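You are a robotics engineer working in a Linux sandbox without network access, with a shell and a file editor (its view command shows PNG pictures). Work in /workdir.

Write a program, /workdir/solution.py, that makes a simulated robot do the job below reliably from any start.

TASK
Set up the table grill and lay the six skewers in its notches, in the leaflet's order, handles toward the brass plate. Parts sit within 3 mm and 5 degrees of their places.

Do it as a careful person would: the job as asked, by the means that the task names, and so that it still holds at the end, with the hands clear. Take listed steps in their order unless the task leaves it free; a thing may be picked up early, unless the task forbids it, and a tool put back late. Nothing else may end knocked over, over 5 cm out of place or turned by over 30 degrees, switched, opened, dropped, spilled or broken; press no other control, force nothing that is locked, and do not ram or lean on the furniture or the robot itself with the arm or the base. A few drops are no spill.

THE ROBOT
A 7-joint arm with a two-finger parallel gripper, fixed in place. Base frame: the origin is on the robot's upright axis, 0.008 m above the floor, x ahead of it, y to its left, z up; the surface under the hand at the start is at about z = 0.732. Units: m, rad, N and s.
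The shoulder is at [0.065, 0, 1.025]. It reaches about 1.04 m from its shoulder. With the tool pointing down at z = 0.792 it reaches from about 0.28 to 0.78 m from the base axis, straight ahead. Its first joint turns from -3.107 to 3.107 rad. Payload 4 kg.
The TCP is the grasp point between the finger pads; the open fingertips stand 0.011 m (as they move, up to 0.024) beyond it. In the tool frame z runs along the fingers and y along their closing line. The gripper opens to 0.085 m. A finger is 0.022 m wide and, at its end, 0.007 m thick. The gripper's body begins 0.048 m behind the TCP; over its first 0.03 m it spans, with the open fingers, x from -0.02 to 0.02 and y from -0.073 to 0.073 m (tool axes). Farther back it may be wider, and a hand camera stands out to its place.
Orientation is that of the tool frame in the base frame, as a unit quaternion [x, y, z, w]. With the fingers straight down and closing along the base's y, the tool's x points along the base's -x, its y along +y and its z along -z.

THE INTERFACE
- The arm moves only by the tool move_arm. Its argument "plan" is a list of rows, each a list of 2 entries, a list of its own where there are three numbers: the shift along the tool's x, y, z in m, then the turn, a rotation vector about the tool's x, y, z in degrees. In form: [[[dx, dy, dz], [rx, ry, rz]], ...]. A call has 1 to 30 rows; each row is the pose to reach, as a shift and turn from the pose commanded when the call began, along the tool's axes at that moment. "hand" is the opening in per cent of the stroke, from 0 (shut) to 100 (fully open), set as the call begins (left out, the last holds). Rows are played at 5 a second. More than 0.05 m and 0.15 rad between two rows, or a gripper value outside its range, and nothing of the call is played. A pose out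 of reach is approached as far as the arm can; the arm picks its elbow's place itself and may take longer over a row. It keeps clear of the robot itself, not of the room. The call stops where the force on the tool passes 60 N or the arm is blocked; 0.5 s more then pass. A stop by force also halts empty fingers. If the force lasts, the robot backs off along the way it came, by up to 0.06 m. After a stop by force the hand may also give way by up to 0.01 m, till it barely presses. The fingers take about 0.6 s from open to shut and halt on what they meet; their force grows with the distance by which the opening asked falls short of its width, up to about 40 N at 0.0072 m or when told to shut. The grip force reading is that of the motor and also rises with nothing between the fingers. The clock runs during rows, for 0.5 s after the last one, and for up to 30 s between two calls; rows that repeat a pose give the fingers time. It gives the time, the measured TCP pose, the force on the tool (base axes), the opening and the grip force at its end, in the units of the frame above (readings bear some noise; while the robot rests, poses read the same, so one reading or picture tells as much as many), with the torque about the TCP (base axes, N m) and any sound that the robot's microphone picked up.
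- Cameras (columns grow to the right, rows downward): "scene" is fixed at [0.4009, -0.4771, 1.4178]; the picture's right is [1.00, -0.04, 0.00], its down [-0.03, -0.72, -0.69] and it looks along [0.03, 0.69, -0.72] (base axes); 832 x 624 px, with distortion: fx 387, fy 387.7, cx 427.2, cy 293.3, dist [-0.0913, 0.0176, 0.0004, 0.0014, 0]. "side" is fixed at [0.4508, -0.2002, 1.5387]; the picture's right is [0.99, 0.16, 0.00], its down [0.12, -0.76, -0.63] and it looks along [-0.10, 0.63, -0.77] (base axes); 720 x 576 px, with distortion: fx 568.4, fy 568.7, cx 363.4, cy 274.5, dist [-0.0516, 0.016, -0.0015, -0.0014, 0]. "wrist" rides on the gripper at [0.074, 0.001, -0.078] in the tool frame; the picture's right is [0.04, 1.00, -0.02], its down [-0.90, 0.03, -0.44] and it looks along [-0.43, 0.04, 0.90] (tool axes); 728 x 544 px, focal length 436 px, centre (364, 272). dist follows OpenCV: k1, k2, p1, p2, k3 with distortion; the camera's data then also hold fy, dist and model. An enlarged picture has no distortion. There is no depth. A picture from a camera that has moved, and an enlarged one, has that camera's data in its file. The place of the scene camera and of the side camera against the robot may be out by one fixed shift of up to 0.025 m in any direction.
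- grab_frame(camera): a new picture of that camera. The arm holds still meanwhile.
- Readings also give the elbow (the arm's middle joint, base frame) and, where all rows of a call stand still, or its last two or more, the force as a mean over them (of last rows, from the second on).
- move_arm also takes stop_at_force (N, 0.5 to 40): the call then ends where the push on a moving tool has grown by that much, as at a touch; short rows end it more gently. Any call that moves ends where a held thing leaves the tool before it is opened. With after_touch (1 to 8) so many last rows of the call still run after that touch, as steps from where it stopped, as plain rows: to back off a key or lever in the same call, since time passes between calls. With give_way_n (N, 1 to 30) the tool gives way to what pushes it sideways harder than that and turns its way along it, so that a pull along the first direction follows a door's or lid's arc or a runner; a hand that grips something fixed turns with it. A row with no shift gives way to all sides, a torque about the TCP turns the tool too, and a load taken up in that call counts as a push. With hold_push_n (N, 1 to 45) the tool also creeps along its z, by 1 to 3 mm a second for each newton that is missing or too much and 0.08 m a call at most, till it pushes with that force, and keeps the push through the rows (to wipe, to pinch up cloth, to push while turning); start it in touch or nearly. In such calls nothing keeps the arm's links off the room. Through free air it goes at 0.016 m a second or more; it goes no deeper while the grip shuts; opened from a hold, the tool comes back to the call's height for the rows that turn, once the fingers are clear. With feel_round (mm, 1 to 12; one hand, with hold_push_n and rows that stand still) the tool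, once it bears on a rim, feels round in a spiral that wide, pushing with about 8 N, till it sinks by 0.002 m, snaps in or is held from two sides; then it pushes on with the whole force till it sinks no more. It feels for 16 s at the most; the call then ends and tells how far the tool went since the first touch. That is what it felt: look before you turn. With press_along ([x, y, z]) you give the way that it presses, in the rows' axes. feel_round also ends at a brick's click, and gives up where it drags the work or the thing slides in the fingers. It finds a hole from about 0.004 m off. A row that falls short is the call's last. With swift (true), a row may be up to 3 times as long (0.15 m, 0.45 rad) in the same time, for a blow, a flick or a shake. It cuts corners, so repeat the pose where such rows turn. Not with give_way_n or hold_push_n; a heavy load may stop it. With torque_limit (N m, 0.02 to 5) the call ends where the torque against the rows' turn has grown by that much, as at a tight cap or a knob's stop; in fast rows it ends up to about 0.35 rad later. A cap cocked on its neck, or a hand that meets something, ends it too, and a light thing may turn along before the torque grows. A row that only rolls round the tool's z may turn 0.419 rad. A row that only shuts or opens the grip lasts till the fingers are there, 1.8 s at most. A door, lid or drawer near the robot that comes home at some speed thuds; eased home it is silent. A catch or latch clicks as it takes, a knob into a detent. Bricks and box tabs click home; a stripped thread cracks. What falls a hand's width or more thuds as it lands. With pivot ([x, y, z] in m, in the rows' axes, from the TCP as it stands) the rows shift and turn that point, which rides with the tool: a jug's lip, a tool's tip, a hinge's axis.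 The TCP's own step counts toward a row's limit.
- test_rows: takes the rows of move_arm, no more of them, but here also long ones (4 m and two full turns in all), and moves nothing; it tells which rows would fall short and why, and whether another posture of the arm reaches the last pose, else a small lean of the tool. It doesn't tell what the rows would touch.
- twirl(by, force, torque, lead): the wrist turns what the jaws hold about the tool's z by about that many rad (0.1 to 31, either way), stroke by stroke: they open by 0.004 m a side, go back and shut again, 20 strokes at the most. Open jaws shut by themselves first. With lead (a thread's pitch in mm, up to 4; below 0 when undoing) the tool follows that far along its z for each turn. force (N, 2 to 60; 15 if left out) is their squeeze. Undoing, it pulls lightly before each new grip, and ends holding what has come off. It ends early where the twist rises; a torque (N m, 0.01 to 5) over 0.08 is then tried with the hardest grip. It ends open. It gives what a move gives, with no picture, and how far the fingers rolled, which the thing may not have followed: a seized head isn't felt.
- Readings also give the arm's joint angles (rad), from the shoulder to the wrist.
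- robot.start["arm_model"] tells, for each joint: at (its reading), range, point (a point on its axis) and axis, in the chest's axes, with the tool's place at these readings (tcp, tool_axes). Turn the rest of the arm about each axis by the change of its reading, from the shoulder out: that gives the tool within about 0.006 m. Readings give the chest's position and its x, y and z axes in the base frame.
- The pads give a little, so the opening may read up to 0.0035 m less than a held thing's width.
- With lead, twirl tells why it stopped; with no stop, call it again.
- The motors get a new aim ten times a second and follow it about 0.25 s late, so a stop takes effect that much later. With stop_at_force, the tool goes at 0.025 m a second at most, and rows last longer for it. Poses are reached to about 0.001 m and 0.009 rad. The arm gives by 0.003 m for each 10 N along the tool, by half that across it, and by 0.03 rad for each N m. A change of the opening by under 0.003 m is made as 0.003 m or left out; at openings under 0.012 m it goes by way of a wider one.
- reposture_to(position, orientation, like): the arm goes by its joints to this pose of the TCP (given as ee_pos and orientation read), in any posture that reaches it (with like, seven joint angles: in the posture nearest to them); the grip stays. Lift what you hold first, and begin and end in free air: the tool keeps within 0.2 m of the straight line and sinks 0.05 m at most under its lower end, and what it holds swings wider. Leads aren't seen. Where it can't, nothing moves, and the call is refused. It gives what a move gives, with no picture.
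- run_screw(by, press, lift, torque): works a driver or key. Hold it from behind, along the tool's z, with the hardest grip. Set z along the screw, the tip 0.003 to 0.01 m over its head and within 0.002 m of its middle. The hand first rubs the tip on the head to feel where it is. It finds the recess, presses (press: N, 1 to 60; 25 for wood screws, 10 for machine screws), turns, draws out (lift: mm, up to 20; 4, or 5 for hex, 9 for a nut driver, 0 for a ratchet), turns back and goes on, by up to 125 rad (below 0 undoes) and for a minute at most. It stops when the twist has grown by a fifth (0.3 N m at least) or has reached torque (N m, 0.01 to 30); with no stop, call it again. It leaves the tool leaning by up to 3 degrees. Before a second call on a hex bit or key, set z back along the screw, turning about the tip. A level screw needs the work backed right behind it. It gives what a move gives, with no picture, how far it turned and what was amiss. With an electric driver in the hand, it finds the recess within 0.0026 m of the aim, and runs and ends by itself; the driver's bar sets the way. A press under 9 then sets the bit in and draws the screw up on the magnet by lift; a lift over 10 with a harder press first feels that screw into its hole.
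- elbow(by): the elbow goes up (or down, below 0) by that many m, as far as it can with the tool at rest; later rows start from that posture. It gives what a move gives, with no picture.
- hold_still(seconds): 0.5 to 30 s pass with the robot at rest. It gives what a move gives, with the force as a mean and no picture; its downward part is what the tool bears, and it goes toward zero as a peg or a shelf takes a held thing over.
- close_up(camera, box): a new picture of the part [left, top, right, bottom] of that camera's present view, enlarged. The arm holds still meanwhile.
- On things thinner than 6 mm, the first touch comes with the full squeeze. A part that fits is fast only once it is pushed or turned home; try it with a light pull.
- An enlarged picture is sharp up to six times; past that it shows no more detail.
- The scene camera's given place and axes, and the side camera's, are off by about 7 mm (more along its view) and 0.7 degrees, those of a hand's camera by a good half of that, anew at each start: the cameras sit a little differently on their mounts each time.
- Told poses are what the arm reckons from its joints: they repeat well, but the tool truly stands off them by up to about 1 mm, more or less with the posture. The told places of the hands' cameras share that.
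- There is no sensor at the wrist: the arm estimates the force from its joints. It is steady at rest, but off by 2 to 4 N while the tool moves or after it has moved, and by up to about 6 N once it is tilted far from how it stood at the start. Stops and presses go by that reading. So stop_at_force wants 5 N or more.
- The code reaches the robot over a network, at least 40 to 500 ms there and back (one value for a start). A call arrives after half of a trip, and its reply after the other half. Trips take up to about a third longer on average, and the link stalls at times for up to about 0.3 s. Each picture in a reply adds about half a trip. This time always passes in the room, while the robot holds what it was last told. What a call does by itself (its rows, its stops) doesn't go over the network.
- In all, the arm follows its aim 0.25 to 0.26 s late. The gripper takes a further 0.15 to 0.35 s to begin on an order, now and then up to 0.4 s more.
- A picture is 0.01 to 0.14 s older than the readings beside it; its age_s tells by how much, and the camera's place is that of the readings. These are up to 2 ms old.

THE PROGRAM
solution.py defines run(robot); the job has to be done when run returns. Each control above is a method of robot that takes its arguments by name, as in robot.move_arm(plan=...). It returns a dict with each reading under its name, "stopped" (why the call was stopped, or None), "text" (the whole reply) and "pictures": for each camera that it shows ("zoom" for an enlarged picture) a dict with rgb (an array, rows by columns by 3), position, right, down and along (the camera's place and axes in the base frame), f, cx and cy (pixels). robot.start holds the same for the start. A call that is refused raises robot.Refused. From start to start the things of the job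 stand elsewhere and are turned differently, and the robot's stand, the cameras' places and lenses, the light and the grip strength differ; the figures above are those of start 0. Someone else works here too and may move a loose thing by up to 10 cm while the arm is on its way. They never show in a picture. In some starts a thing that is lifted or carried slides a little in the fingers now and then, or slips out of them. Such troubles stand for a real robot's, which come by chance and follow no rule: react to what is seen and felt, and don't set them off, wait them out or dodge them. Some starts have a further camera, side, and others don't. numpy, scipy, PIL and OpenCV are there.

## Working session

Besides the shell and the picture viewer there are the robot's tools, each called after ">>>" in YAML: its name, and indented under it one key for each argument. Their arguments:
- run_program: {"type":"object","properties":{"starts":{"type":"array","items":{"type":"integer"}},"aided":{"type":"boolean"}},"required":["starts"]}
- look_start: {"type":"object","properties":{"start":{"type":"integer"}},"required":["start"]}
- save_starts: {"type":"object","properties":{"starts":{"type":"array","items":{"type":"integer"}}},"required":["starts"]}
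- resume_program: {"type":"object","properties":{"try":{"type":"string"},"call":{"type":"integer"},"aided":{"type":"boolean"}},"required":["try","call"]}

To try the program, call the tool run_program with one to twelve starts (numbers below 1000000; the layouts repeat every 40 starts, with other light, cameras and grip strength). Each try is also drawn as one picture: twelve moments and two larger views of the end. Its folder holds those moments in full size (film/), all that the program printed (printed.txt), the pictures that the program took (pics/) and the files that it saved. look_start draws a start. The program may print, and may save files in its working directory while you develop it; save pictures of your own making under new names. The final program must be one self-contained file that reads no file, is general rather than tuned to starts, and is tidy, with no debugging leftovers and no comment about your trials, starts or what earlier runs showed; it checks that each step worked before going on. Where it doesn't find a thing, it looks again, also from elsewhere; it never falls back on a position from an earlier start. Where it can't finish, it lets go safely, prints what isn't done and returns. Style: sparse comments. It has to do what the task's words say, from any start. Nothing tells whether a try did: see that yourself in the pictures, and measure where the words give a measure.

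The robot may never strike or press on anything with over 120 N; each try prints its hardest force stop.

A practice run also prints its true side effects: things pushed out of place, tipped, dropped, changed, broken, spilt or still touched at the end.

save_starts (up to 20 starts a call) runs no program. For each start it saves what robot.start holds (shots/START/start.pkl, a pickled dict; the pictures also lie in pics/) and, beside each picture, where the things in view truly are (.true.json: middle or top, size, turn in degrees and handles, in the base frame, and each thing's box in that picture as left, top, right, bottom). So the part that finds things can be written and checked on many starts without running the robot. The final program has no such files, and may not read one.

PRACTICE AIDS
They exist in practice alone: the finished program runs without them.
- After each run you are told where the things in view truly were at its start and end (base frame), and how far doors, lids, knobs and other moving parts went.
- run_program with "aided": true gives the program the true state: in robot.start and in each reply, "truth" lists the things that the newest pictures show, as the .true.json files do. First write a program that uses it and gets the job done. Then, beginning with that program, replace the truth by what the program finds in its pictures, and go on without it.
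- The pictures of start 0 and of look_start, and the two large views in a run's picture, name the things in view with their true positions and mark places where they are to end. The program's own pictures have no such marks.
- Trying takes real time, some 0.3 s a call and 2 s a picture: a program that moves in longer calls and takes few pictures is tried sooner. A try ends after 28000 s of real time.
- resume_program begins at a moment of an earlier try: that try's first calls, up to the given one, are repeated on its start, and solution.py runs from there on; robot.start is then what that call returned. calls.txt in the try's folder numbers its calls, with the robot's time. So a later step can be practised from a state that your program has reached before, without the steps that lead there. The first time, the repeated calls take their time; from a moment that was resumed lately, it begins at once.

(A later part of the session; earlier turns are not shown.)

```bash
cd /workdir && cat src/00_head.py src/10_shapes.py src/20_vision.py
```

```text
"""Set up the table grill: two baskets, two rails, then six skewers in the leaflet's order."""
import contextlib
import functools
import itertools
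from collections import namedtuple

import cv2
import numpy as np
from scipy import fft, ndimage
from scipy.optimize import least_squares
from scipy.sparse import coo_matrix
from scipy.sparse.csgraph import connected_components
from scipy.spatial.transform import Rotation

MM = 0.001
DEG = np.pi / 180
UP = np.array([0.0, 0.0, 1.0])


class Trouble(Exception):
    """A step did not work out."""


# ---------------------------------------------------------------- poses (4 x 4 matrices)

def wrap(angle):
    return (angle + np.pi) % (2 * np.pi) - np.pi


def either_way(*amounts):
    return [0] + [side * amount for amount in amounts for side in (1, -1)]


def unit(v):
    return v / np.maximum(np.linalg.norm(v, axis=-1, keepdims=True), 1e-12)


def heading(angle):
    return np.array([np.cos(angle), np.sin(angle), 0.0])


def frame(shift=(0, 0, 0), turn=(0, 0, 0), pivot=(0, 0, 0)):
    axes = Rotation.from_rotvec(turn).as_matrix()
    pose = np.zeros(axes.shape[:-2] + (4, 4)) + np.eye(4)
    pose[..., :3, :3], pose[..., :3, 3] = axes, np.add(shift, pivot) - axes @ pivot
    return pose


def inverse(pose):
    return np.linalg.inv(pose)


def apply(pose, points):
    return np.asarray(points, float) @ pose[:3, :3].T + pose[:3, 3]


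def turn_of(pose):
    return Rotation.from_matrix(pose[:3, :3]).as_rotvec()


def yaw_of(pose):
    return np.arctan2(pose[1, 0], pose[0, 0])


def raised(pose, height):
    return frame(UP * height) @ pose


def drawn_back(tool, distance):
    return tool @ frame(-UP * distance)


def apart(a, b):
    """Distance and angle between two poses."""
    step = inverse(a) @ b
    return np.linalg.norm(step[:3, 3]), np.linalg.norm(turn_of(step))


HALF_TURN = frame(turn=UP * np.pi)


# ---------------------------------------------------------------- the parts, in mm at nominal size

RIM, FLOOR, PIN_TOP = 74.7, 26.0, 86.2
PIN_X, PIN_Y, BAY_X = 121.7, 56.9, 65.7
RAIL_TOP, NOTCH_FLOOR, NOTCH_PITCH = 26.0, 16.0, 40.0
BASKET_RIM, TAB_TOP = 26.2, 49.7
FOOD_R, HANDLE_R, ROD_R, PLATE_FLOOR, PLATE_RIM = 10.5, 5.9, 1.6, 4.3, 6.3
NOTCHES = (np.arange(6) - 2.5) * NOTCH_PITCH


def edge(a, b, count, weight=1.0, ridge=0, radius=0.0, lip=0.0):
    """Samples on a straight edge, on the outline of a rod of some radius, or on the lip of a rod's end."""
    a, b = np.array(a, float), np.array(b, float)
    along = (np.arange(count)[:, None] + 0.5) / count
    return np.c_[a + along * (b - a), np.tile([*unit(b - a), weight, ridge, radius, lip], (count, 1))]


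def arc(centre, radius, degrees, weight=1.0):
    return np.array([[*(centre + radius * heading(a * DEG)), *heading((a + 90) * DEG), weight, 0, 0, 0]
                     for a in degrees])


def mirrored(edges):
    return np.vstack([np.vstack(edges) * [x, y, 1, x, y, 1, 1, 1, 1, 1] for x in (1, -1) for y in (1, -1)])


class Shape:
    """Edges seen from above, boxes of known tone (x0, x1, half width, sign) and solid boxes."""

    def __init__(self, name, edges, levels, tone, patches, solids, turns):
        self.name, self.levels, self.tone, self.patches, self.turns = name, levels, tone, patches, turns
        self.points, self.tangents = edges[:, :3] * MM, edges[:, 3:6]
        self.weights, self.ridge = edges[:, 6], edges[:, 7] > 0
        self.radius, self.lip = edges[:, 8] * MM, edges[:, 9] * MM
        self.solids = np.array(solids, float) * MM


def grill_shape(rails=()):
    """The grill, with a rail on its rim at each of these y."""
    edges = mirrored([edge((0, 63.5, RIM), (132, 63.5, RIM), 20), edge((134.3, 32, RIM), (134.3, 62, RIM), 8),
                      edge((134.3, 0, RIM), (134.3, 28, RIM), 4, 0.3), edge((0, 50.1, RIM), (126, 50.1, RIM), 12, 0.5),
                      edge((128.7, 0, RIM), (128.7, 48, RIM), 8, 0.5), edge((149.4, 0, 66), (149.4, 28, 66), 6),
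                      edge((140, 29.8, 66), (148, 29.8, 66), 2),
                      arc(np.array([PIN_X, PIN_Y, PIN_TOP - 0.5]), 2.9, range(0, 360, 45), 0.5)])
    for y in rails:
        edges = np.vstack([edges[np.abs(edges[:, 1] - y) > 8], rail_edges() + np.r_[0, y, RIM, np.zeros(7)]])
    return Shape("grill", edges, (RIM, 66, RIM + RAIL_TOP)[:2 + bool(rails)], "dark",
                 [(-130, 130, 60, 1), (-150, 150, 85, -1)],
                 [((-134, -64, 0), (134, 64, FLOOR)), ((-134, 50, 0), (134, 64, RIM)), ((-134, -64, 0), (134, -50, RIM)),
                  ((128, -64, 0), (134, 64, RIM)), ((-134, -64, 0), (-128, 64, RIM)),
                  ((134, -30, 55), (150, 30, 67)), ((-150, -30, 55), (-134, 30, 67))], 180)


def basket_shape():
    edges = [edge((46.9, 0, BASKET_RIM), (46.9, 55, BASKET_RIM), 12, ridge=1),
             edge((0, 59.9, BASKET_RIM), (42, 59.9, BASKET_RIM), 10, ridge=1),
             edge((12, 0, TAB_TOP - 1), (12, 5, TAB_TOP - 1), 2, 0.4),
             edge((0, 7, TAB_TOP - 1), (10, 7, TAB_TOP - 1), 3, 0.4)]
    return Shape("basket", mirrored(edges), (BASKET_RIM, TAB_TOP - 1), "dark",
                 [(-43, 43, 56, 1), (-65, 65, 78, -1)],
                 [((-48, -61, 0), (48, 61, 28)), ((-12, -7, 0), (12, 7, 50))], 180)


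def rail_edges():
    top, low = RAIL_TOP, NOTCH_FLOOR
    edges = [arc(np.array([PIN_X, 0, low]), 3.5, range(15, 150, 30)), edge((131, 0, low), (131, 6, low), 3, 1.5),
             edge((119, 7, low), (130, 7, low), 3)]
    for i in range(4):
        a = max(0.0, (i - 0.5) * NOTCH_PITCH + 5.8)
        b = min(113.0, (i + 0.5) * NOTCH_PITCH - 5.8)
        edges += [edge((a + 0.5, 7, top), (b - 0.5, 7, top), int((b - a) / 4.5))]
        edges += [edge((x, 0, top), (x, 6, top), 2) for x in (a, b) if x]
    return mirrored(edges)


def rail_shape():
    return Shape("rail", rail_edges(), (RAIL_TOP, NOTCH_FLOOR), "grey", [(-113, 113, 6, 1), (-113, 113, 16, -1)],
                 [((-131, -7, 0), (131, 7, RAIL_TOP))], 180)


def fallen_rail_shape():
    """A rail on its side: the origin is its middle, and the teeth point along y."""
    notch = [(-5.8, 13), (-2.1, 8), (-2.1, 3), (2.1, 3), (2.1, 8), (5.8, 13)]
    half = [(0, 13), *[(x + dx, y) for x in NOTCHES[3:] for dx, y in notch],
            (113, 13), (114.5, 3), (131, 3), (131, -13), (0, -13)]
    edges = [edge((side * x0, y0, 7), (side * x1, y1, 7), int(np.ceil(np.hypot((x1 - x0) / 9, (y1 - y0) / 4))))
             for (x0, y0), (x1, y1) in zip(half, half[1:]) for side in (1, -1)]
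    return Shape("rail", np.vstack(edges), (7,), "grey", [(-113, 113, 12, 1), (-113, 113, 22, -1)],
                 [((-131, -13, -7), (131, 13, 7))], 360)


def skewer_shape():
    """The origin is the middle of the food; x runs from the handle to the tip."""
    edges = []
    for a, b, radius, count, weight in ((-120, -88, HANDLE_R, 10, 1), (-73, -43, ROD_R, 6, 0.6),
                                        (-34, 34, FOOD_R, 16, 0.6), (43, 68, ROD_R, 5, 0.5)):
        edges += [edge((a, 0, 0), (b, 0, 0), count, weight, radius=side * radius) for side in (1, -1)]
    edges += [edge((-127, -2.5, 0), (-127, 2.5, 0), 4, 1.5, lip=2.5)]
    for side in (1, -1):
        edges += [edge((-76.9, side * 1.6, 0), (-76.9, side * 3.2, 0), 2, 1.5, lip=-2)]
        edges += [edge((38.6 * end, side * 2.5, 0), (38.6 * end, side * 5.5, 0), 2, lip=-6 * end) for end in (1, -1)]
    return Shape("skewer", np.vstack(edges), (0,), "food", [(-36, 36, 8, 1), (-50, 50, 19, -1)],
                 [((-39, -11, -11), (39, 11, 11)), ((-126, -6, -6), (-76, 6, 6)), ((-76, -2, -2), (76, 2, 2))], 360)


def leaflet_shape():
    """The leaflet's drawing of the finished grill from above, with the whole sheet as its solid."""
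    edges = [mirrored([edge((0, 63.5, 0), (132, 63.5, 0), 14), edge((134.3, 32, 0), (134.3, 62, 0), 5),
                       edge((149.4, 0, 0), (149.4, 28, 0), 5)])]
    for x in NOTCHES:
        edges += [edge((x + side * HANDLE_R, -122, 0), (x + side * HANDLE_R, -86, 0), 5) for side in (1, -1)]
        edges += [edge((x + side * FOOD_R, -32, 0), (x + side * FOOD_R, 32, 0), 5, 0.5) for side in (1, -1)]
    return Shape("leaflet", np.vstack(edges), (0,), "food", [(-110, 110, 35, 1), (-150, 150, 60, -1)],
                 [((-860, -190, -100), (200, 590, 0))], 360)


GRILL, LEAFLET = grill_shape(), leaflet_shape()
BASKET, RAIL, FALLEN_RAIL, SKEWER = basket_shape(), rail_shape(), fallen_rail_shape(), skewer_shape()


class Thing:
    def __init__(self, shape, pose, scale, support=0.0, seen=0.0, kind=None, girth=FOOD_R):
        self.shape, self.pose, self.scale, self.girth = shape, pose, scale, girth
        self.support, self.seen, self.kind = support, seen, kind or shape.name

    @property
    def place(self):
        return self.pose[:3, 3]

    def at(self, pose, girth=None):
        return Thing(self.shape, pose, self.scale, self.support, self.seen, self.kind, girth or self.girth)

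    def point(self, millimetres):
        return apply(self.pose, np.asarray(millimetres) * MM * self.scale)

    def boxes(self):
        return [apply(self.pose, np.array(list(itertools.product(*box.T))) * self.scale) for box in self.shape.solids]

    def distance(self, points):
        """How far points are from this thing's solid boxes; negative inside."""
        local = apply(inverse(self.pose), points)[..., None, :]
        low, high = self.shape.solids[:, 0] * self.scale, self.shape.solids[:, 1] * self.scale
        gap = np.maximum(low - local, local - high)
        return (np.linalg.norm(np.maximum(gap, 0), axis=-1) + np.minimum(gap.max(-1), 0)).min(-1)


# ---------------------------------------------------------------- pictures

STROKE = 0.085
# A correction holds the camera's shift, turn and change of focal length, and the zeros of joints 2 to 6.
UNCORRECTED = np.zeros(12)


def fingertip(opening):
    """How far the fingertips stand beyond the TCP."""
    return np.sqrt(0.0575 ** 2 - (opening / 2 - 0.0056) ** 2) - 0.033


def finger_hulls(opening):
    """Corners of the convex pieces of both fingers, in tool axes."""
    half, tip = opening / 2, fingertip(opening)
    pad = [(0.012, half - 0.0005, tip + 0.001), (0.012, half + 0.009, tip + 0.001),
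           (0.012, half - 0.0005, tip - 0.04), (0.012, half + 0.016, tip - 0.04)]
    knuckle = [(0.014, half + 0.002, tip - 0.036), (0.014, half + 0.018, tip - 0.034),
               (0.015, half + 0.033, tip - 0.047), (0.015, 0.063 + half / 4, -0.062 - half / 2),
               (0.021, half + 0.001, tip - 0.042), (0.021, 0.004, -0.08)]
    return [np.array([(sx * x, sy * y, z) for x, y, z in piece for sx in (1, -1)])
            for piece in (pad, knuckle) for sy in (1, -1)]


def sample(image, pixels):
    flat = np.nan_to_num(pixels.reshape(len(pixels), -1, 2)).clip(-1e4, 1e4).astype(np.float32)
    values = cv2.remap(image, flat, None, cv2.INTER_LINEAR, borderMode=cv2.BORDER_REPLICATE)
    return values.reshape(pixels.shape[:-1] + image.shape[2:])


def camera_pose(picture):
    axes = np.column_stack([picture["right"], picture["down"], picture["along"]])
    return frame(picture["position"], Rotation.from_matrix(axes).as_rotvec())


def joint_bias(screws, correction):
    """How far the hand stands off its told pose because the zeros of the joints are off."""
    twist = correction[7:] @ screws
    return frame(twist[..., :3], twist[..., 3:])


class View:
    """A wrist picture. Its tones are log brightness, red over green, and green over blue."""

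    def __init__(self, picture, tool, screws, opening, correction):
        self.rgb, self.told_f = np.asarray(picture["rgb"]), picture["f"]
        self.centre = np.array([picture["cx"], picture["cy"]]) - 0.5
        self.told, self.told_tool, self.screws, self.opening = camera_pose(picture), tool, screws, opening
        logs = np.log(self.rgb.astype(np.float32) + 12)
        self.tones = logs @ np.float32([[1 / 3, 1, 0], [1 / 3, -1, 1], [1 / 3, 0, -1]])
        self.correct(correction)

    def correct(self, correction):
        bias = joint_bias(self.screws, correction)
        self.pose, self.tool = bias @ self.told @ frame(correction[:3], correction[3:6]), bias @ self.told_tool
        self.f = self.told_f * (1 + correction[6])
        self.clear = np.zeros(self.rgb.shape[:2], np.float32)
        self.clear[4:-4, 4:-4] = 1
        for hull in finger_hulls(self.opening):
            self.hide(apply(self.tool, hull), 7 if correction.any() else 45)

    def hide(self, corners, border=7):
        outline = cv2.convexHull(self.project(corners).clip(-5000, 5000).astype(np.int32))
        cv2.fillConvexPoly(self.clear, outline, 0)
        cv2.polylines(self.clear, [outline], True, 0, border)

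    def project(self, points):
        local = (points - self.pose[:3, 3]) @ self.pose[:3, :3]
        return local[..., :2] / np.maximum(local[..., 2:], 0.005) * self.f + self.centre

    def rays(self, pixels):
        return unit(np.c_[(pixels - self.centre) / self.f, np.ones(len(pixels))] @ self.pose[:3, :3].T)

    def shows(self, points):
        return sample(self.clear, self.project(points)) > 0.99


def landmarks(view):
    keys, codes = cv2.SIFT_create(2000, 3, 0.015, 10, 1.6, True).detectAndCompute(
        cv2.cvtColor(view.rgb, cv2.COLOR_RGB2GRAY), view.clear.astype(np.uint8))
    if len(keys) < 3:
        return np.zeros((0, 2)), np.zeros((0, 128))
    return np.array([key.pt for key in keys]), np.sqrt(codes / codes.sum(1, keepdims=True))


def link_landmarks(views, marks, tolerance):
    """Landmarks seen in three views or more: the track, view and pixel of each sighting."""
    first = np.cumsum([0] + [len(pixels) for pixels, _ in marks])
    rays = [view.rays(pixels) for view, (pixels, _) in zip(views, marks)]
    links = [np.zeros((2, 0), int)]
    for i, j in itertools.combinations(np.flatnonzero(np.diff(first)), 2):
        base = views[j].pose[:3, 3] - views[i].pose[:3, 3]
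        alike = (marks[i][1] @ marks[j][1].T) * (np.abs(unit(np.cross(base, rays[i])) @ rays[j].T) < tolerance)
        best, top = alike.argmax(1), np.partition(alike, -2, axis=1)
        a = np.flatnonzero((alike.argmax(0)[best] == np.arange(len(best))) & (top[:, -1] > 0.88)
                           & (1 - top[:, -1] < 0.7 * (1 - top[:, -2])))
        b = best[a]
        across = np.cross(rays[i][a], rays[j][b])
        depth = (np.cross(base, rays[j][b]) * across).sum(1) / ((across ** 2).sum(1) + 1e-12)
        near = (depth > 0.15) & (depth < 1.2)
        links.append(np.array([a[near] + first[i], b[near] + first[j]]))
    links = np.hstack(links)
    count, track = connected_components(coo_matrix((np.ones(links.shape[1]), tuple(links)), (first[-1],) * 2), False)
    which = np.repeat(np.arange(len(views)), np.diff(first))
    table = np.zeros((count, len(views)), int)
    np.add.at(table, (track, which), 1)
    good = ((table.max(1) == 1) & (table.sum(1) >= 3))[track]
    return track[good], which[good], np.vstack([pixels for pixels, _ in marks])[good]


def adjust_bundle(views, track, which, pixels, correction, spreads):
    told, screws = np.array([view.told for view in views]), np.array([view.screws for view in views])

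    def triangulate(x):
        slopes = (pixels - views[0].centre) / (views[0].told_f * (1 + x[6]))
        cameras = (joint_bias(screws, x) @ told @ frame(x[:3], x[3:6]))[which]
        axes, eye = cameras[:, :3, :3], cameras[:, :3, 3]
        ray = unit(np.einsum("nij,nj->ni", axes, np.c_[slopes, np.ones(len(slopes))]))
        weight = np.ones(len(ray))
        for _ in range(2):
            flat = (np.eye(3) - ray[:, :, None] * ray[:, None, :]) * weight[:, None, None]
            left, right = np.zeros((track.max() + 1, 3, 3)), np.zeros((track.max() + 1, 3, 1))
            np.add.at(left, track, flat)
            np.add.at(right, track, flat @ eye[..., None])
            points = np.linalg.solve(left + 1e-9 * np.eye(3), right)[..., 0]
            weight = 1 / ((points[track] - eye) ** 2).sum(1)
        local = np.einsum("nij,ni->nj", axes, points[track] - eye)
        return points, (local[:, :2] / local[:, 2:] - slopes) * views[0].told_f

    def misfit(x):
        """The landmarks' errors in pixels, and a weak pull of the joints' zeros toward nought."""
        return np.r_[triangulate(x)[1].ravel(), np.tile(50 * x[7:], 100)]

    for spread in spreads:
        kept, track = np.unique(track, return_inverse=True)
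        if len(kept) < 20:
            raise Trouble("too few landmarks to calibrate the hand camera")
        correction = least_squares(misfit, correction, loss="cauchy", f_scale=spread, x_scale=MM, max_nfev=15).x
        points, errors = triangulate(correction)
        worst = np.zeros(len(points))
        np.maximum.at(worst, track, np.linalg.norm(errors, axis=1))
        keep = worst[track] < 3 * spread
        track, which, pixels = track[keep], which[keep], pixels[keep]
    return correction, points[worst < 1]


def calibrate(views):
    """The correction that makes all views agree, and the landmarks' places."""
    marks, correction = [landmarks(view) for view in views], UNCORRECTED
    for tolerance, spreads in ((0.08, (4, 1, 0.5)), (0.006, (0.6, 0.4, 0.4))):
        correction, points = adjust_bundle(views, *link_landmarks(views, marks, tolerance), correction, spreads)
        for view in views:
            view.correct(correction)
    return correction, points


# ---------------------------------------------------------------- fitting a shape to the edges in pictures

EDGE_GAIN = {"skewer": (0.6, 1.5, 1.5)}
LEEWAY_UNITS = np.array([MM, MM, MM, DEG, DEG, DEG, 0.01])


def outline(view, thing, poses):
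    """The edge samples of a thing at each of these poses: their places, pixels and directions in the picture."""
    shape, eye, axes = thing.shape, view.pose[:3, 3], poses[..., :3, :3].swapaxes(-1, -2)
    points, tangents = shape.points * thing.scale @ axes + poses[..., None, :3, 3], shape.tangents @ axes
    if shape.radius.any():
        facing = np.sign(((eye - points) * axes[..., :1, :]).sum(-1, keepdims=True))
        radius = shape.radius.clip(-thing.girth * MM, thing.girth * MM)
        points += thing.scale * (unit(np.cross(tangents, points - eye)) * radius[:, None]
                                 + facing * axes[..., 2:, :] * shape.lip[:, None])
    pixels = view.project(points)
    return points, pixels, unit(view.project(points + tangents * MM) - pixels)


def match_edges(view, thing, reach):
    """For each edge sample: its place, the picture's normal there, how far off the edge is, how clear it is."""
    shape, eye = thing.shape, view.pose[:3, 3]
    points, pixels, along = outline(view, thing, thing.pose)
    normal = along[:, ::-1] * [1, -1]
    per_pixel = np.maximum((points - eye) @ view.pose[:3, 2], 0.03) / view.f
    shown = sample(view.clear, pixels) > 0.99
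    span = np.clip(reach / per_pixel, 1.5, 40)[:, None]
    steps = np.arange(-2 * int(span.max()) - 10, 2 * int(span.max()) + 11) / 2
    line = pixels[:, None] + steps[:, None] * normal[:, None]
    profile = np.mean([sample(view.tones, line + along[:, None] * side) for side in (-2, -1, 0, 1, 2)], axis=0)
    slope = ndimage.gaussian_filter1d(profile, 1.7, axis=1, order=1) * EDGE_GAIN.get(shape.name, (1, 1.3, 1.3))
    strength = 2 * np.linalg.norm(slope, axis=2)
    if shape.ridge.any():
        width = np.clip(1.6 * MM / np.median(per_pixel), 2, 8)
        bright = profile[shape.ridge, :, 0]
        crest = ndimage.gaussian_filter1d(bright, width, axis=1) - ndimage.gaussian_filter1d(bright, 1.6 * width, axis=1)
        strength[shape.ridge] = np.maximum(crest, 0)
    peak = (strength >= np.roll(strength, 1, 1)) & (strength > np.roll(strength, -1, 1)) & (np.abs(steps) <= span)
    merit = (peak & (sample(view.clear, line) > 0.99)) * strength / (strength + 0.08) * np.exp(-0.8 * (steps / span) ** 2)
    rows, best = np.arange(len(points)), merit.argmax(1)
    clarity = (1 - 1 / (1 + (strength[rows, best] / 0.03) ** 2)) * (merit[rows, best] > 0) * shown
    if shape.tone != "food":
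        # Glare on metal spreads: the true edge is where the brightness itself, not its log, changes fastest.
        strength *= np.exp(1.3 * ndimage.gaussian_filter1d(profile[..., 0], 1.7, axis=1))
        best = (strength * (np.abs(steps - steps[best, None]) <= 1)).argmax(1)
    best = best.clip(1, len(steps) - 2)
    a, b, c = (strength[rows, best + i] for i in (-1, 0, 1))
    offset = (steps[best] + np.clip(0.25 * (a - c) / np.minimum(a - 2 * b + c, -1e-9), -0.5, 0.5)) * per_pixel
    direction = np.c_[normal, -((pixels - view.centre) * normal).sum(1) / view.f] @ view.pose[:3, :3].T
    return points, direction, offset, clarity, shown, np.hypot(0.5 * per_pixel, 0.25 * MM)


def fit(views, guess, leeway, reach=4 * MM, pivot=(0, 0, 0)):
    """Refine a thing's pose. Leeway: its x, y, z (mm), turns about them (degrees) and size (per cent)."""
    leeway = np.maximum(leeway * LEEWAY_UNITS, 1e-7)
    thing, change, weights = guess.at(guess.pose), np.zeros(7), guess.shape.weights
    for span in [reach, *np.geomspace(reach, MM, 5)]:
        matches = [match_edges(view, thing, span) for view in views]
        points, direction, offset, clarity, shown, noise = (np.concatenate(part) for part in zip(*matches))
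        local, direction = apply(inverse(thing.pose), points), direction @ thing.pose[:3, :3]
        jacobian = np.c_[direction, np.cross(local - pivot, direction), (local * direction).sum(1)]
        share, step = np.tile(weights, len(views)), np.zeros(7)
        for soft in (span, span / 2, span / 4, span / 4):
            miss = offset - jacobian @ step
            weight = 0.25 * share * clarity / noise ** 2 / (1 + miss ** 2 / (soft ** 2 + noise ** 2)) ** 2
            step = np.linalg.solve(jacobian.T @ (jacobian * weight[:, None]) + np.diag(leeway ** -2),
                                   jacobian.T @ (weight * offset) - change / leeway ** 2)
        change += step
        thing.pose, thing.scale = thing.pose @ frame(step[:3], step[3:6], pivot), thing.scale * (1 + step[6])
    agree = clarity * np.exp(-0.5 * ((offset - jacobian @ step) / (2 * noise)) ** 2)
    thing.support = (share * agree).sum() / max((share * shown).sum(), 1e-9)
    thing.seen = (weights * shown.reshape(len(views), -1).any(0)).sum() / weights.sum()
    return thing
```

```bash
cd /workdir && cat src/30_detect.py src/40_arm.py
```

```text
# ---------------------------------------------------------------- searching a picture for a shape

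FLAT = (20, 20, 0, 0, 0, 10, 0)
FOOD_SPOTS = np.array([(x, y, 5) for x in range(-32, 33, 2) for y in (-4, 0, 4)])


class Palette:
    """The tones of white and of the table top under this light."""

    def __init__(self, views, table):
        grid = np.stack(np.meshgrid(*[np.arange(-1, 1, 0.008)] * 2, [table]), -1).reshape(-1, 1, 3)
        grid = grid[np.abs(np.hypot(grid[:, 0, 0], grid[:, 0, 1]) - 0.62) < 0.2][::2]
        tones = np.vstack([sample(cv2.blur(v.tones, (5, 5)), v.project(grid))[v.shows(grid)] for v in views])
        tones = tones[tones[:, 0] < np.log(250)]
        bright = tones[tones[:, 0] > np.percentile(tones[:, 0], 75)]
        warmth = bright[:, 1:].sum(1)
        self.white = np.median(bright[warmth <= np.percentile(warmth, 30)], axis=0)
        warm = (tones - self.white)[:, 1:].sum(1) > 0.25
        self.wood = np.median(tones[warm] if warm.any() else tones, axis=0)

    def likeness(self, tone, tones):
        colour, wood = (tones - self.white)[..., 1:], (self.wood - self.white)[1:]
        if tone == "food":
            beyond = colour - np.clip(colour @ wood / (wood @ wood), 0, 1)[..., None] * wood
            return np.clip(np.linalg.norm(beyond, axis=-1) / 0.25 - 0.3, 0, 1)
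        grey = np.clip(1.5 - 1.6 * np.linalg.norm(colour, axis=-1) / np.linalg.norm(wood), 0, 1)
        return grey if tone == "grey" else grey * np.clip((self.wood[0] + 0.35 - tones[..., 0]) / 0.35, 0, 1)

    def food(self, view, points):
        """Which food shows at these points, by the vote of their hues."""
        colour = (sample(cv2.blur(view.tones, (3, 3)), view.project(points)) - self.white)[view.shows(points), 1:]
        hue = np.arctan2(colour[:, 1], colour[:, 0])[np.linalg.norm(colour, axis=1) > 0.25] / DEG
        votes = {"mince": np.sum((hue > -25) & (hue < 38)), "chicken": np.sum((hue > 48) & (hue < 95)),
                 "pepper": np.sum(hue > 105)}
        kind = max(votes, key=votes.get)
        return kind if votes[kind] > 0.3 * max(len(colour), 10) else None


def edge_maps(tones, shown):
    """Edge directions, as the cosine and sine of the doubled angle."""
    dx, dy = (cv2.Sobel(tones, -1, i, 1 - i, scale=1 / 8) for i in (1, 0))
    power = (dx * dx + dy * dy).sum(2) + 0.05 ** 2
    return [(dx * dx - dy * dy).sum(2) / power * shown, 2 * (dx * dy).sum(2) / power * shown]


def plane_maps(view, palette, tone, grid):
    """Edge directions and a tone on a grid of points, at half the grid's resolution."""
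    pixels = view.project(grid)
    tones = cv2.GaussianBlur(sample(view.tones, pixels), (0, 0), 0.8)
    shown = cv2.erode(sample(view.clear, pixels), np.ones((3, 3)))
    maps = [m - 0.7 * cv2.blur(m, (21, 21)) for m in edge_maps(tones, shown)]
    maps.append((palette.likeness(tone, tones) - 0.3) * shown)
    return [cv2.GaussianBlur(m.astype(np.float32), (0, 0), 1.2)[::2, ::2] for m in maps]


def templates(shape, scale, yaw, cell, size):
    """The counterparts of plane_maps for each level of a shape, wrapped round the origin."""
    spin = frame(turn=UP * yaw)[:2, :2]

    def stamp(points, values):
        image = np.zeros(size, np.float32)
        at = np.round(points @ spin.T * scale / cell).astype(int)
        np.add.at(image, (at[:, 1] % size[0], at[:, 0] % size[1]), values)
        return image

    doubled = 2 * (np.arctan2(shape.tangents[:, 1], shape.tangents[:, 0]) + yaw) + np.pi
    on_level = [np.abs(shape.points[:, 2] - level * MM) < 0.1 * MM for level in shape.levels]
    weights = shape.weights / shape.weights[np.any(on_level, axis=0)].sum()
    outline = (shape.points + np.cross(shape.tangents, UP) * shape.radius[:, None])[:, :2]
    images = [stamp(outline[on], (weights * wave(doubled))[on]) for on in on_level for wave in (np.cos, np.sin)]
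    pitch = 0.7 * cell / scale / MM
    spots = np.stack(np.meshgrid(np.arange(-160, 160, pitch), np.arange(-90, 90, pitch)), -1).reshape(-1, 2)
    sign = np.zeros(len(spots))
    for low, high, half, value in shape.patches[::-1]:
        sign[(spots[:, 0] > low) & (spots[:, 0] < high) & (np.abs(spots[:, 1]) < half)] = value
    values = 0.4 * ((sign > 0) / (sign > 0).sum() - (sign < 0) / (sign < 0).sum())
    return images + [stamp(spots[sign != 0] * MM, values[sign != 0])]


def search(view, palette, shape, plane, scales, count, radius=0.6, cell=2.5 * MM, yaws=None):
    """The likeliest poses of a shape that lies on a plane, within a radius of the plane's origin."""
    coarse = np.stack(np.meshgrid(*[np.linspace(-radius, radius, 41)] * 2, [0]), -1)[:, :, 0]
    shown = coarse[view.shows(apply(plane, coarse))]
    if len(shown) < 20:
        return []
    low, high = shown.min(0) - radius / 20, shown.max(0) + radius / 20
    xs, ys = (np.arange(low[i], high[i], cell / 2) for i in (0, 1))
    layers = [plane_maps(view, palette, shape.tone,
                         apply(plane, np.stack(np.meshgrid(xs, ys, [level * MM * np.mean(scales)]), -1)[:, :, 0]))
              for level in shape.levels]
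    maps = [m for layer in layers for m in layer[:2]] + [layers[0][2]]
    rows, cols = maps[0].shape
    size = [fft.next_fast_len(n + int(0.16 * max(scales) / cell), True) for n in (rows, cols)]
    spectra = fft.rfft2(np.array(maps), size)
    options = list(itertools.product(scales, np.arange(0, shape.turns, 3) * DEG if yaws is None else yaws))
    best, choice = np.full((rows, cols), -1.0), np.zeros((rows, cols), int)
    for i, (scale, yaw) in enumerate(options):
        pattern = fft.rfft2(np.array(templates(shape, scale, yaw, cell, size)))
        score = fft.irfft2((spectra * pattern.conj()).sum(0), size)[:rows, :cols]
        choice[score > best] = i
        best = np.maximum(best, score)
    peaks = np.argwhere(best == ndimage.maximum_filter(best, 9))
    found = []
    for row, col in sorted(peaks, key=lambda at: -best[at[0], at[1]])[:count]:
        scale, yaw = options[choice[row, col]]
        found.append(Thing(shape, plane @ frame((xs[2 * col], ys[2 * row], 0), UP * yaw), scale, best[row, col]))
    return found


def hunt(views, palette, guesses, leeway):
    """Search widely round some guesses of a thing's pose, in ever smaller random steps."""
    thing, shape, random = guesses[0], guesses[0].shape, np.random.default_rng(0)
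    poses = np.array([guess.pose for guess in guesses])
    spine = np.linspace(*shape.patches[0][:2], 9)[:, None] * MM * thing.scale
    maps = [np.dstack([*edge_maps(cv2.GaussianBlur(view.tones, (0, 0), 0.8), view.clear),
                       palette.likeness(shape.tone, view.tones) * view.clear]).astype(np.float32) for view in views]
    for share, blur in ((1, 5), (0.5, 3.5), (0.25, 2.5), (0.12, 1.8), (0.06, 1.2)):
        steps = random.normal(size=(2500, 7)) * leeway * LEEWAY_UNITS * share
        poses = np.vstack([poses, random.choice(poses, len(steps)) @ frame(steps[:, :3], steps[:, 3:6])])
        score = np.zeros(len(poses))
        for view, image in zip(views, maps):
            image = cv2.GaussianBlur(image, (0, 0), blur)
            _, pixels, along = outline(view, thing, poses)
            found, x, y = sample(image, pixels), along[..., 0], along[..., 1]
            agree = np.tanh(0.7 * blur * (found[..., 0] * (y * y - x * x) - found[..., 1] * 2 * x * y))
            tone = sample(image, view.project(poses[:, None, :3, 3] + spine * poses[:, None, :3, 0]))[..., 2]
            score += np.average(agree, 1, shape.weights) + 0.3 * tone.mean(1)
        poses = poses[np.argsort(-score)[:40]]
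    return best_seen(fit(views, thing.at(pose), leeway / 3) for pose in poses[:24:4])


def best_seen(things):
    return max(things, key=lambda thing: thing.support * min(thing.seen, 0.6) ** 0.5, default=None)


def fit_lengthwise(views, guess, leeway):
    """Few edges tell where a long part lies along its length, so the fit begins at several places."""
    girths = FOOD_R * np.array([1, 0.92, 0.84] if guess.kind == "mince" else [1])
    return best_seen(fit(views, guess.at(guess.pose @ frame((x * MM, 0, 0)), girth), leeway)
                     for x in either_way(4, 8, 12) for girth in girths)

# ---------------------------------------------------------------- the arm

DOWN = np.diag([1.0, -1.0, -1.0, 1.0])
FOLDED = 0.255


def split(pose):
    """A tool's orientation as a yaw, and a lean about a level axis that turns with the yaw."""
    upright = pose @ DOWN
    _, _, z, w = Rotation.from_matrix(upright[:3, :3]).as_quat()
    yaw = 2 * np.arctan2(z, w)
    return yaw, turn_of(frame(turn=-UP * yaw) @ upright)


def joint_screws(start, joints):
    """The motion that each of joints 2 to 6 gives the hand in this posture, in the base frame."""
    model, link, screws = start["arm_model"], frame(start["chest position"]), []
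    for angle, at, point, axis in zip(joints, model["at"], model["point"], model["axis"]):
        direction = link[:3, :3] @ axis
        screws.append([*np.cross(apply(link, point), direction), *direction])
        link = link @ frame(turn=np.multiply(axis, angle - at), pivot=point)
    return np.array(screws[1:6])


class Arm:
    def __init__(self, robot):
        self.robot, self.correction, self.held_width = robot, UNCORRECTED, None
        start, model = robot.start, robot.start["arm_model"]
        joints = np.array(model["point"])
        self.shoulder = np.array(start["chest position"]) + [*joints[0, :2], joints[1, 2]]
        self.upper_arm, self.forearm = np.linalg.norm(joints[3] - joints[1]), np.linalg.norm(joints[5] - joints[3])
        self.hand_length, self.most_bend = np.linalg.norm(model["tcp"] - joints[5]), model["range"][5][1] - 3 * DEG
        self.note(start)
        self.command = self.told
        self.mount = inverse(self.pose) @ camera_pose(start["pictures"]["wrist"])

    def note(self, reply):
        self.told = frame(reply["ee_pos"], Rotation.from_quat(reply["orientation"]).as_rotvec())
        self.opening, self.squeeze, self.joints = reply["width"], reply["gripper_force"], reply["joint angles"]
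        self.screws = joint_screws(self.robot.start, self.joints)

    @property
    def pose(self):
        return joint_bias(self.screws, self.correction) @ self.told

    @property
    def aim(self):
        return joint_bias(self.screws, self.correction) @ self.command

    def rest(self):
        self.note(self.robot.hold_still(seconds=0.5))

    def look(self):
        """Pictures are older than the readings, so the arm comes to rest first."""
        self.rest()
        picture = self.robot.grab_frame(camera="wrist")["pictures"]["wrist"]
        return View(picture, self.told, self.screws, self.opening, self.correction)

    def polar(self, point):
        x, y = (point - self.shoulder)[:2]
        return np.hypot(x, y), np.arctan2(y, x)

    def wrist(self, pose):
        return pose[:3, 3] - self.hand_length * pose[:3, 2]

    def spare_reach(self, pose):
        """About how much farther out the arm could hold this pose, for its length and its wrist's bend."""
        line = self.wrist(pose) - self.shoulder
        span = np.linalg.norm(line)
        cosine = (span ** 2 + self.forearm ** 2 - self.upper_arm ** 2) / (2 * span * self.forearm)
        slope = np.arcsin(line[2] / span) - np.arccos(np.clip(cosine, -1, 1))
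        bend = np.arccos(np.clip((np.cos(slope) * unit(line * [1, 1, 0]) + np.sin(slope) * UP) @ pose[:3, 2], -1, 1))
        return min(self.upper_arm + self.forearm - 4 * MM - span, 0.1 * (self.most_bend - bend))

    def twist(self, pose):
        """About what the last joint reads at this pose: nought with the camera on the far side."""
        return wrap(split(pose)[0] - self.polar(self.wrist(pose))[1])

    def facing(self, point, twist, lean):
        """A tool orientation for working at a point, with the fingers leaning away from the robot."""
        azimuth = self.polar(point)[1]
        return frame(turn=heading(azimuth - np.pi / 2) * lean) @ frame(turn=UP * (azimuth + twist)) @ DOWN

    def with_camera_at(self, eye, orientation, spare=0.012):
        return self.within_reach(frame(eye - (orientation @ self.mount)[:3, 3]) @ orientation, spare)

    def within_reach(self, pose, spare=0.0):
        """The pose, shifted toward the robot or away from it as far as need be."""
        inward = -heading(self.polar(self.wrist(pose))[1])
        for _ in range(30):
            too_far = spare - self.spare_reach(pose)
            too_near = spare + FOLDED - np.linalg.norm(self.wrist(pose) - self.shoulder)
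            if max(too_far, too_near) < 0.05 * MM:
                break
            pose = frame(inward * (-too_near if too_near > 0 else 0.7 * too_far)) @ pose
        return pose

    def play(self, poses, **options):
        """Run through these poses; tells why the arm stopped short, if it did."""
        commands = self.command @ inverse(self.aim) @ poses
        for first in range(0, len(poses), 30):
            chunk = commands[first:first + 30]
            plan = [[step[:3, 3].tolist(), (turn_of(step) / DEG).tolist()] for step in inverse(self.command) @ chunk]
            try:
                reply = self.robot.move_arm(plan=plan, **options)
            except self.robot.Refused as refusal:
                raise Trouble(f"a move was refused ({refusal})") from refusal
            self.note(reply)
            shift, turn = apart(self.told, chunk[-1])
            fell_short = "out of reach" in reply["text"] or shift > 8 * MM or turn > 3 * DEG
            stopped = reply["stopped"] or ("out of reach" if fell_short else None)
            self.command = self.told if stopped else chunk[-1]
            if self.held_width and not self.feels(self.held_width):
                self.held_width = None
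                raise Trouble("it slipped out of the fingers")
            if stopped:
                return stopped
        return None

    def steady_squeeze(self):
        readings = []
        for _ in range(4):
            self.rest()
            readings.append(self.squeeze)
        return np.mean(readings[1:])

    def feels(self, width):
        """Whether the fingers press on something of about this width."""
        for _ in range(8):
            if self.opening > width / 3 and self.squeeze > 0.45:
                return True
            self.rest()
        return False

    @staticmethod
    def line(start, end, stride=0.035, swing=0.12):
        shift, turn = apart(start, end)
        count = max(1, int(np.ceil(max(shift / stride, turn / swing))))
        step = inverse(start) @ end
        return [start @ frame(step[:3, 3] * i / count, turn_of(step) * i / count) for i in range(1, count + 1)]

    def move(self, target, stride=0.035, **options):
        return self.play(self.line(self.aim, target, stride), **options)

    def route(self, target, height, radius):
        """Go up to a height, draw in to a radius, swing round the base, and come down on the target."""
        def state(pose, twist):
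            distance, azimuth = self.polar(pose[:3, 3])
            yaw, lean = split(pose)
            return np.array([distance, azimuth, pose[2, 3], twist + wrap(yaw - azimuth - twist), *lean])

        def pose_at(s):
            place = [*(self.shoulder + s[0] * heading(s[1]))[:2], s[2]]
            return self.within_reach(frame(place, UP * (s[1] + s[3])) @ frame(turn=s[4:]) @ DOWN)

        start = state(self.aim, self.joints[6] + wrap(self.twist(self.aim) - self.joints[6]))
        end = state(target, self.twist(target))
        if abs(end[3] - start[3]) > 340 * DEG and abs(self.twist(target)) > 172 * DEG:
            end[3] = start[3] + wrap(end[3] - start[3])
        corners = [start, start.copy(), start.copy(), end.copy(), end.copy(), end]
        for corner in corners[1:5]:
            corner[2] = max(corner[2], height)
        if abs(end[3] - start[3]) > 30 * DEG or abs(end[1] - start[1]) > 10 * DEG:
            for corner in corners[2:4]:
                corner[0] = min(corner[0], radius + 0.7 * (corner[2] - height))
        poses = [self.aim]
        for a, b in zip(corners, corners[1:]):
            count = int(np.ceil(np.linalg.norm((b - a) / [0.035, 0.06, 0.035, 0.115, 0.1, 0.1, 0.1]) - 1e-6))
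            for i in range(1, count + 1):
                poses += self.line(poses[-1], pose_at(a + (b - a) * i / count), 0.048, 0.145)
        return poses[1:] + self.line(poses[-1], target)

    def settle(self, target, points, tolerance):
        """Correct the aim until these points, fixed to the tool, stand where the target puts them."""
        for _ in range(3):
            if np.linalg.norm((apply(self.pose, points) - apply(target, points))[:, :2], axis=1).max() < tolerance:
                break
            error = inverse(self.pose) @ target
            self.move(self.aim @ frame(0.7 * error[:3, 3], 0.7 * turn_of(error)))

    def grip(self, opening):
        self.play([self.aim], hand=float(np.clip(100 * opening / STROKE, 0, 100)))

    def release(self, opening):
        self.held_width = None
        for _ in range(3):
            self.grip(opening)
            if self.opening > opening - 2.5 * MM:
                return
        raise Trouble("the fingers did not open")

    def unfold(self):
        """Take an elbow-up posture that leaves the last joint half a turn each way."""
        here = np.clip(self.polar(self.pose[:3, 3])[1], -80 * DEG, 80 * DEG)
        for share, (radius, rise) in itertools.product((1, 0.7, 0.4), ((0.48, 0.15), (0.55, 0.2))):
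            azimuth = share * here
            place = self.shoulder + radius * heading(azimuth) + rise * UP
            target = frame(place) @ self.facing(place, 0, 20 * DEG)
            try:
                reply = self.robot.reposture_to(position=place.tolist(), like=[azimuth, 0.2, 0, 1.3, 0, 1.2, 0],
                                                orientation=Rotation.from_matrix(target[:3, :3]).as_quat().tolist())
            except self.robot.Refused:
                continue
            self.note(reply)
            self.command = self.told if reply["stopped"] else target
            return
        raise Trouble("the arm found no way into its working posture")
```

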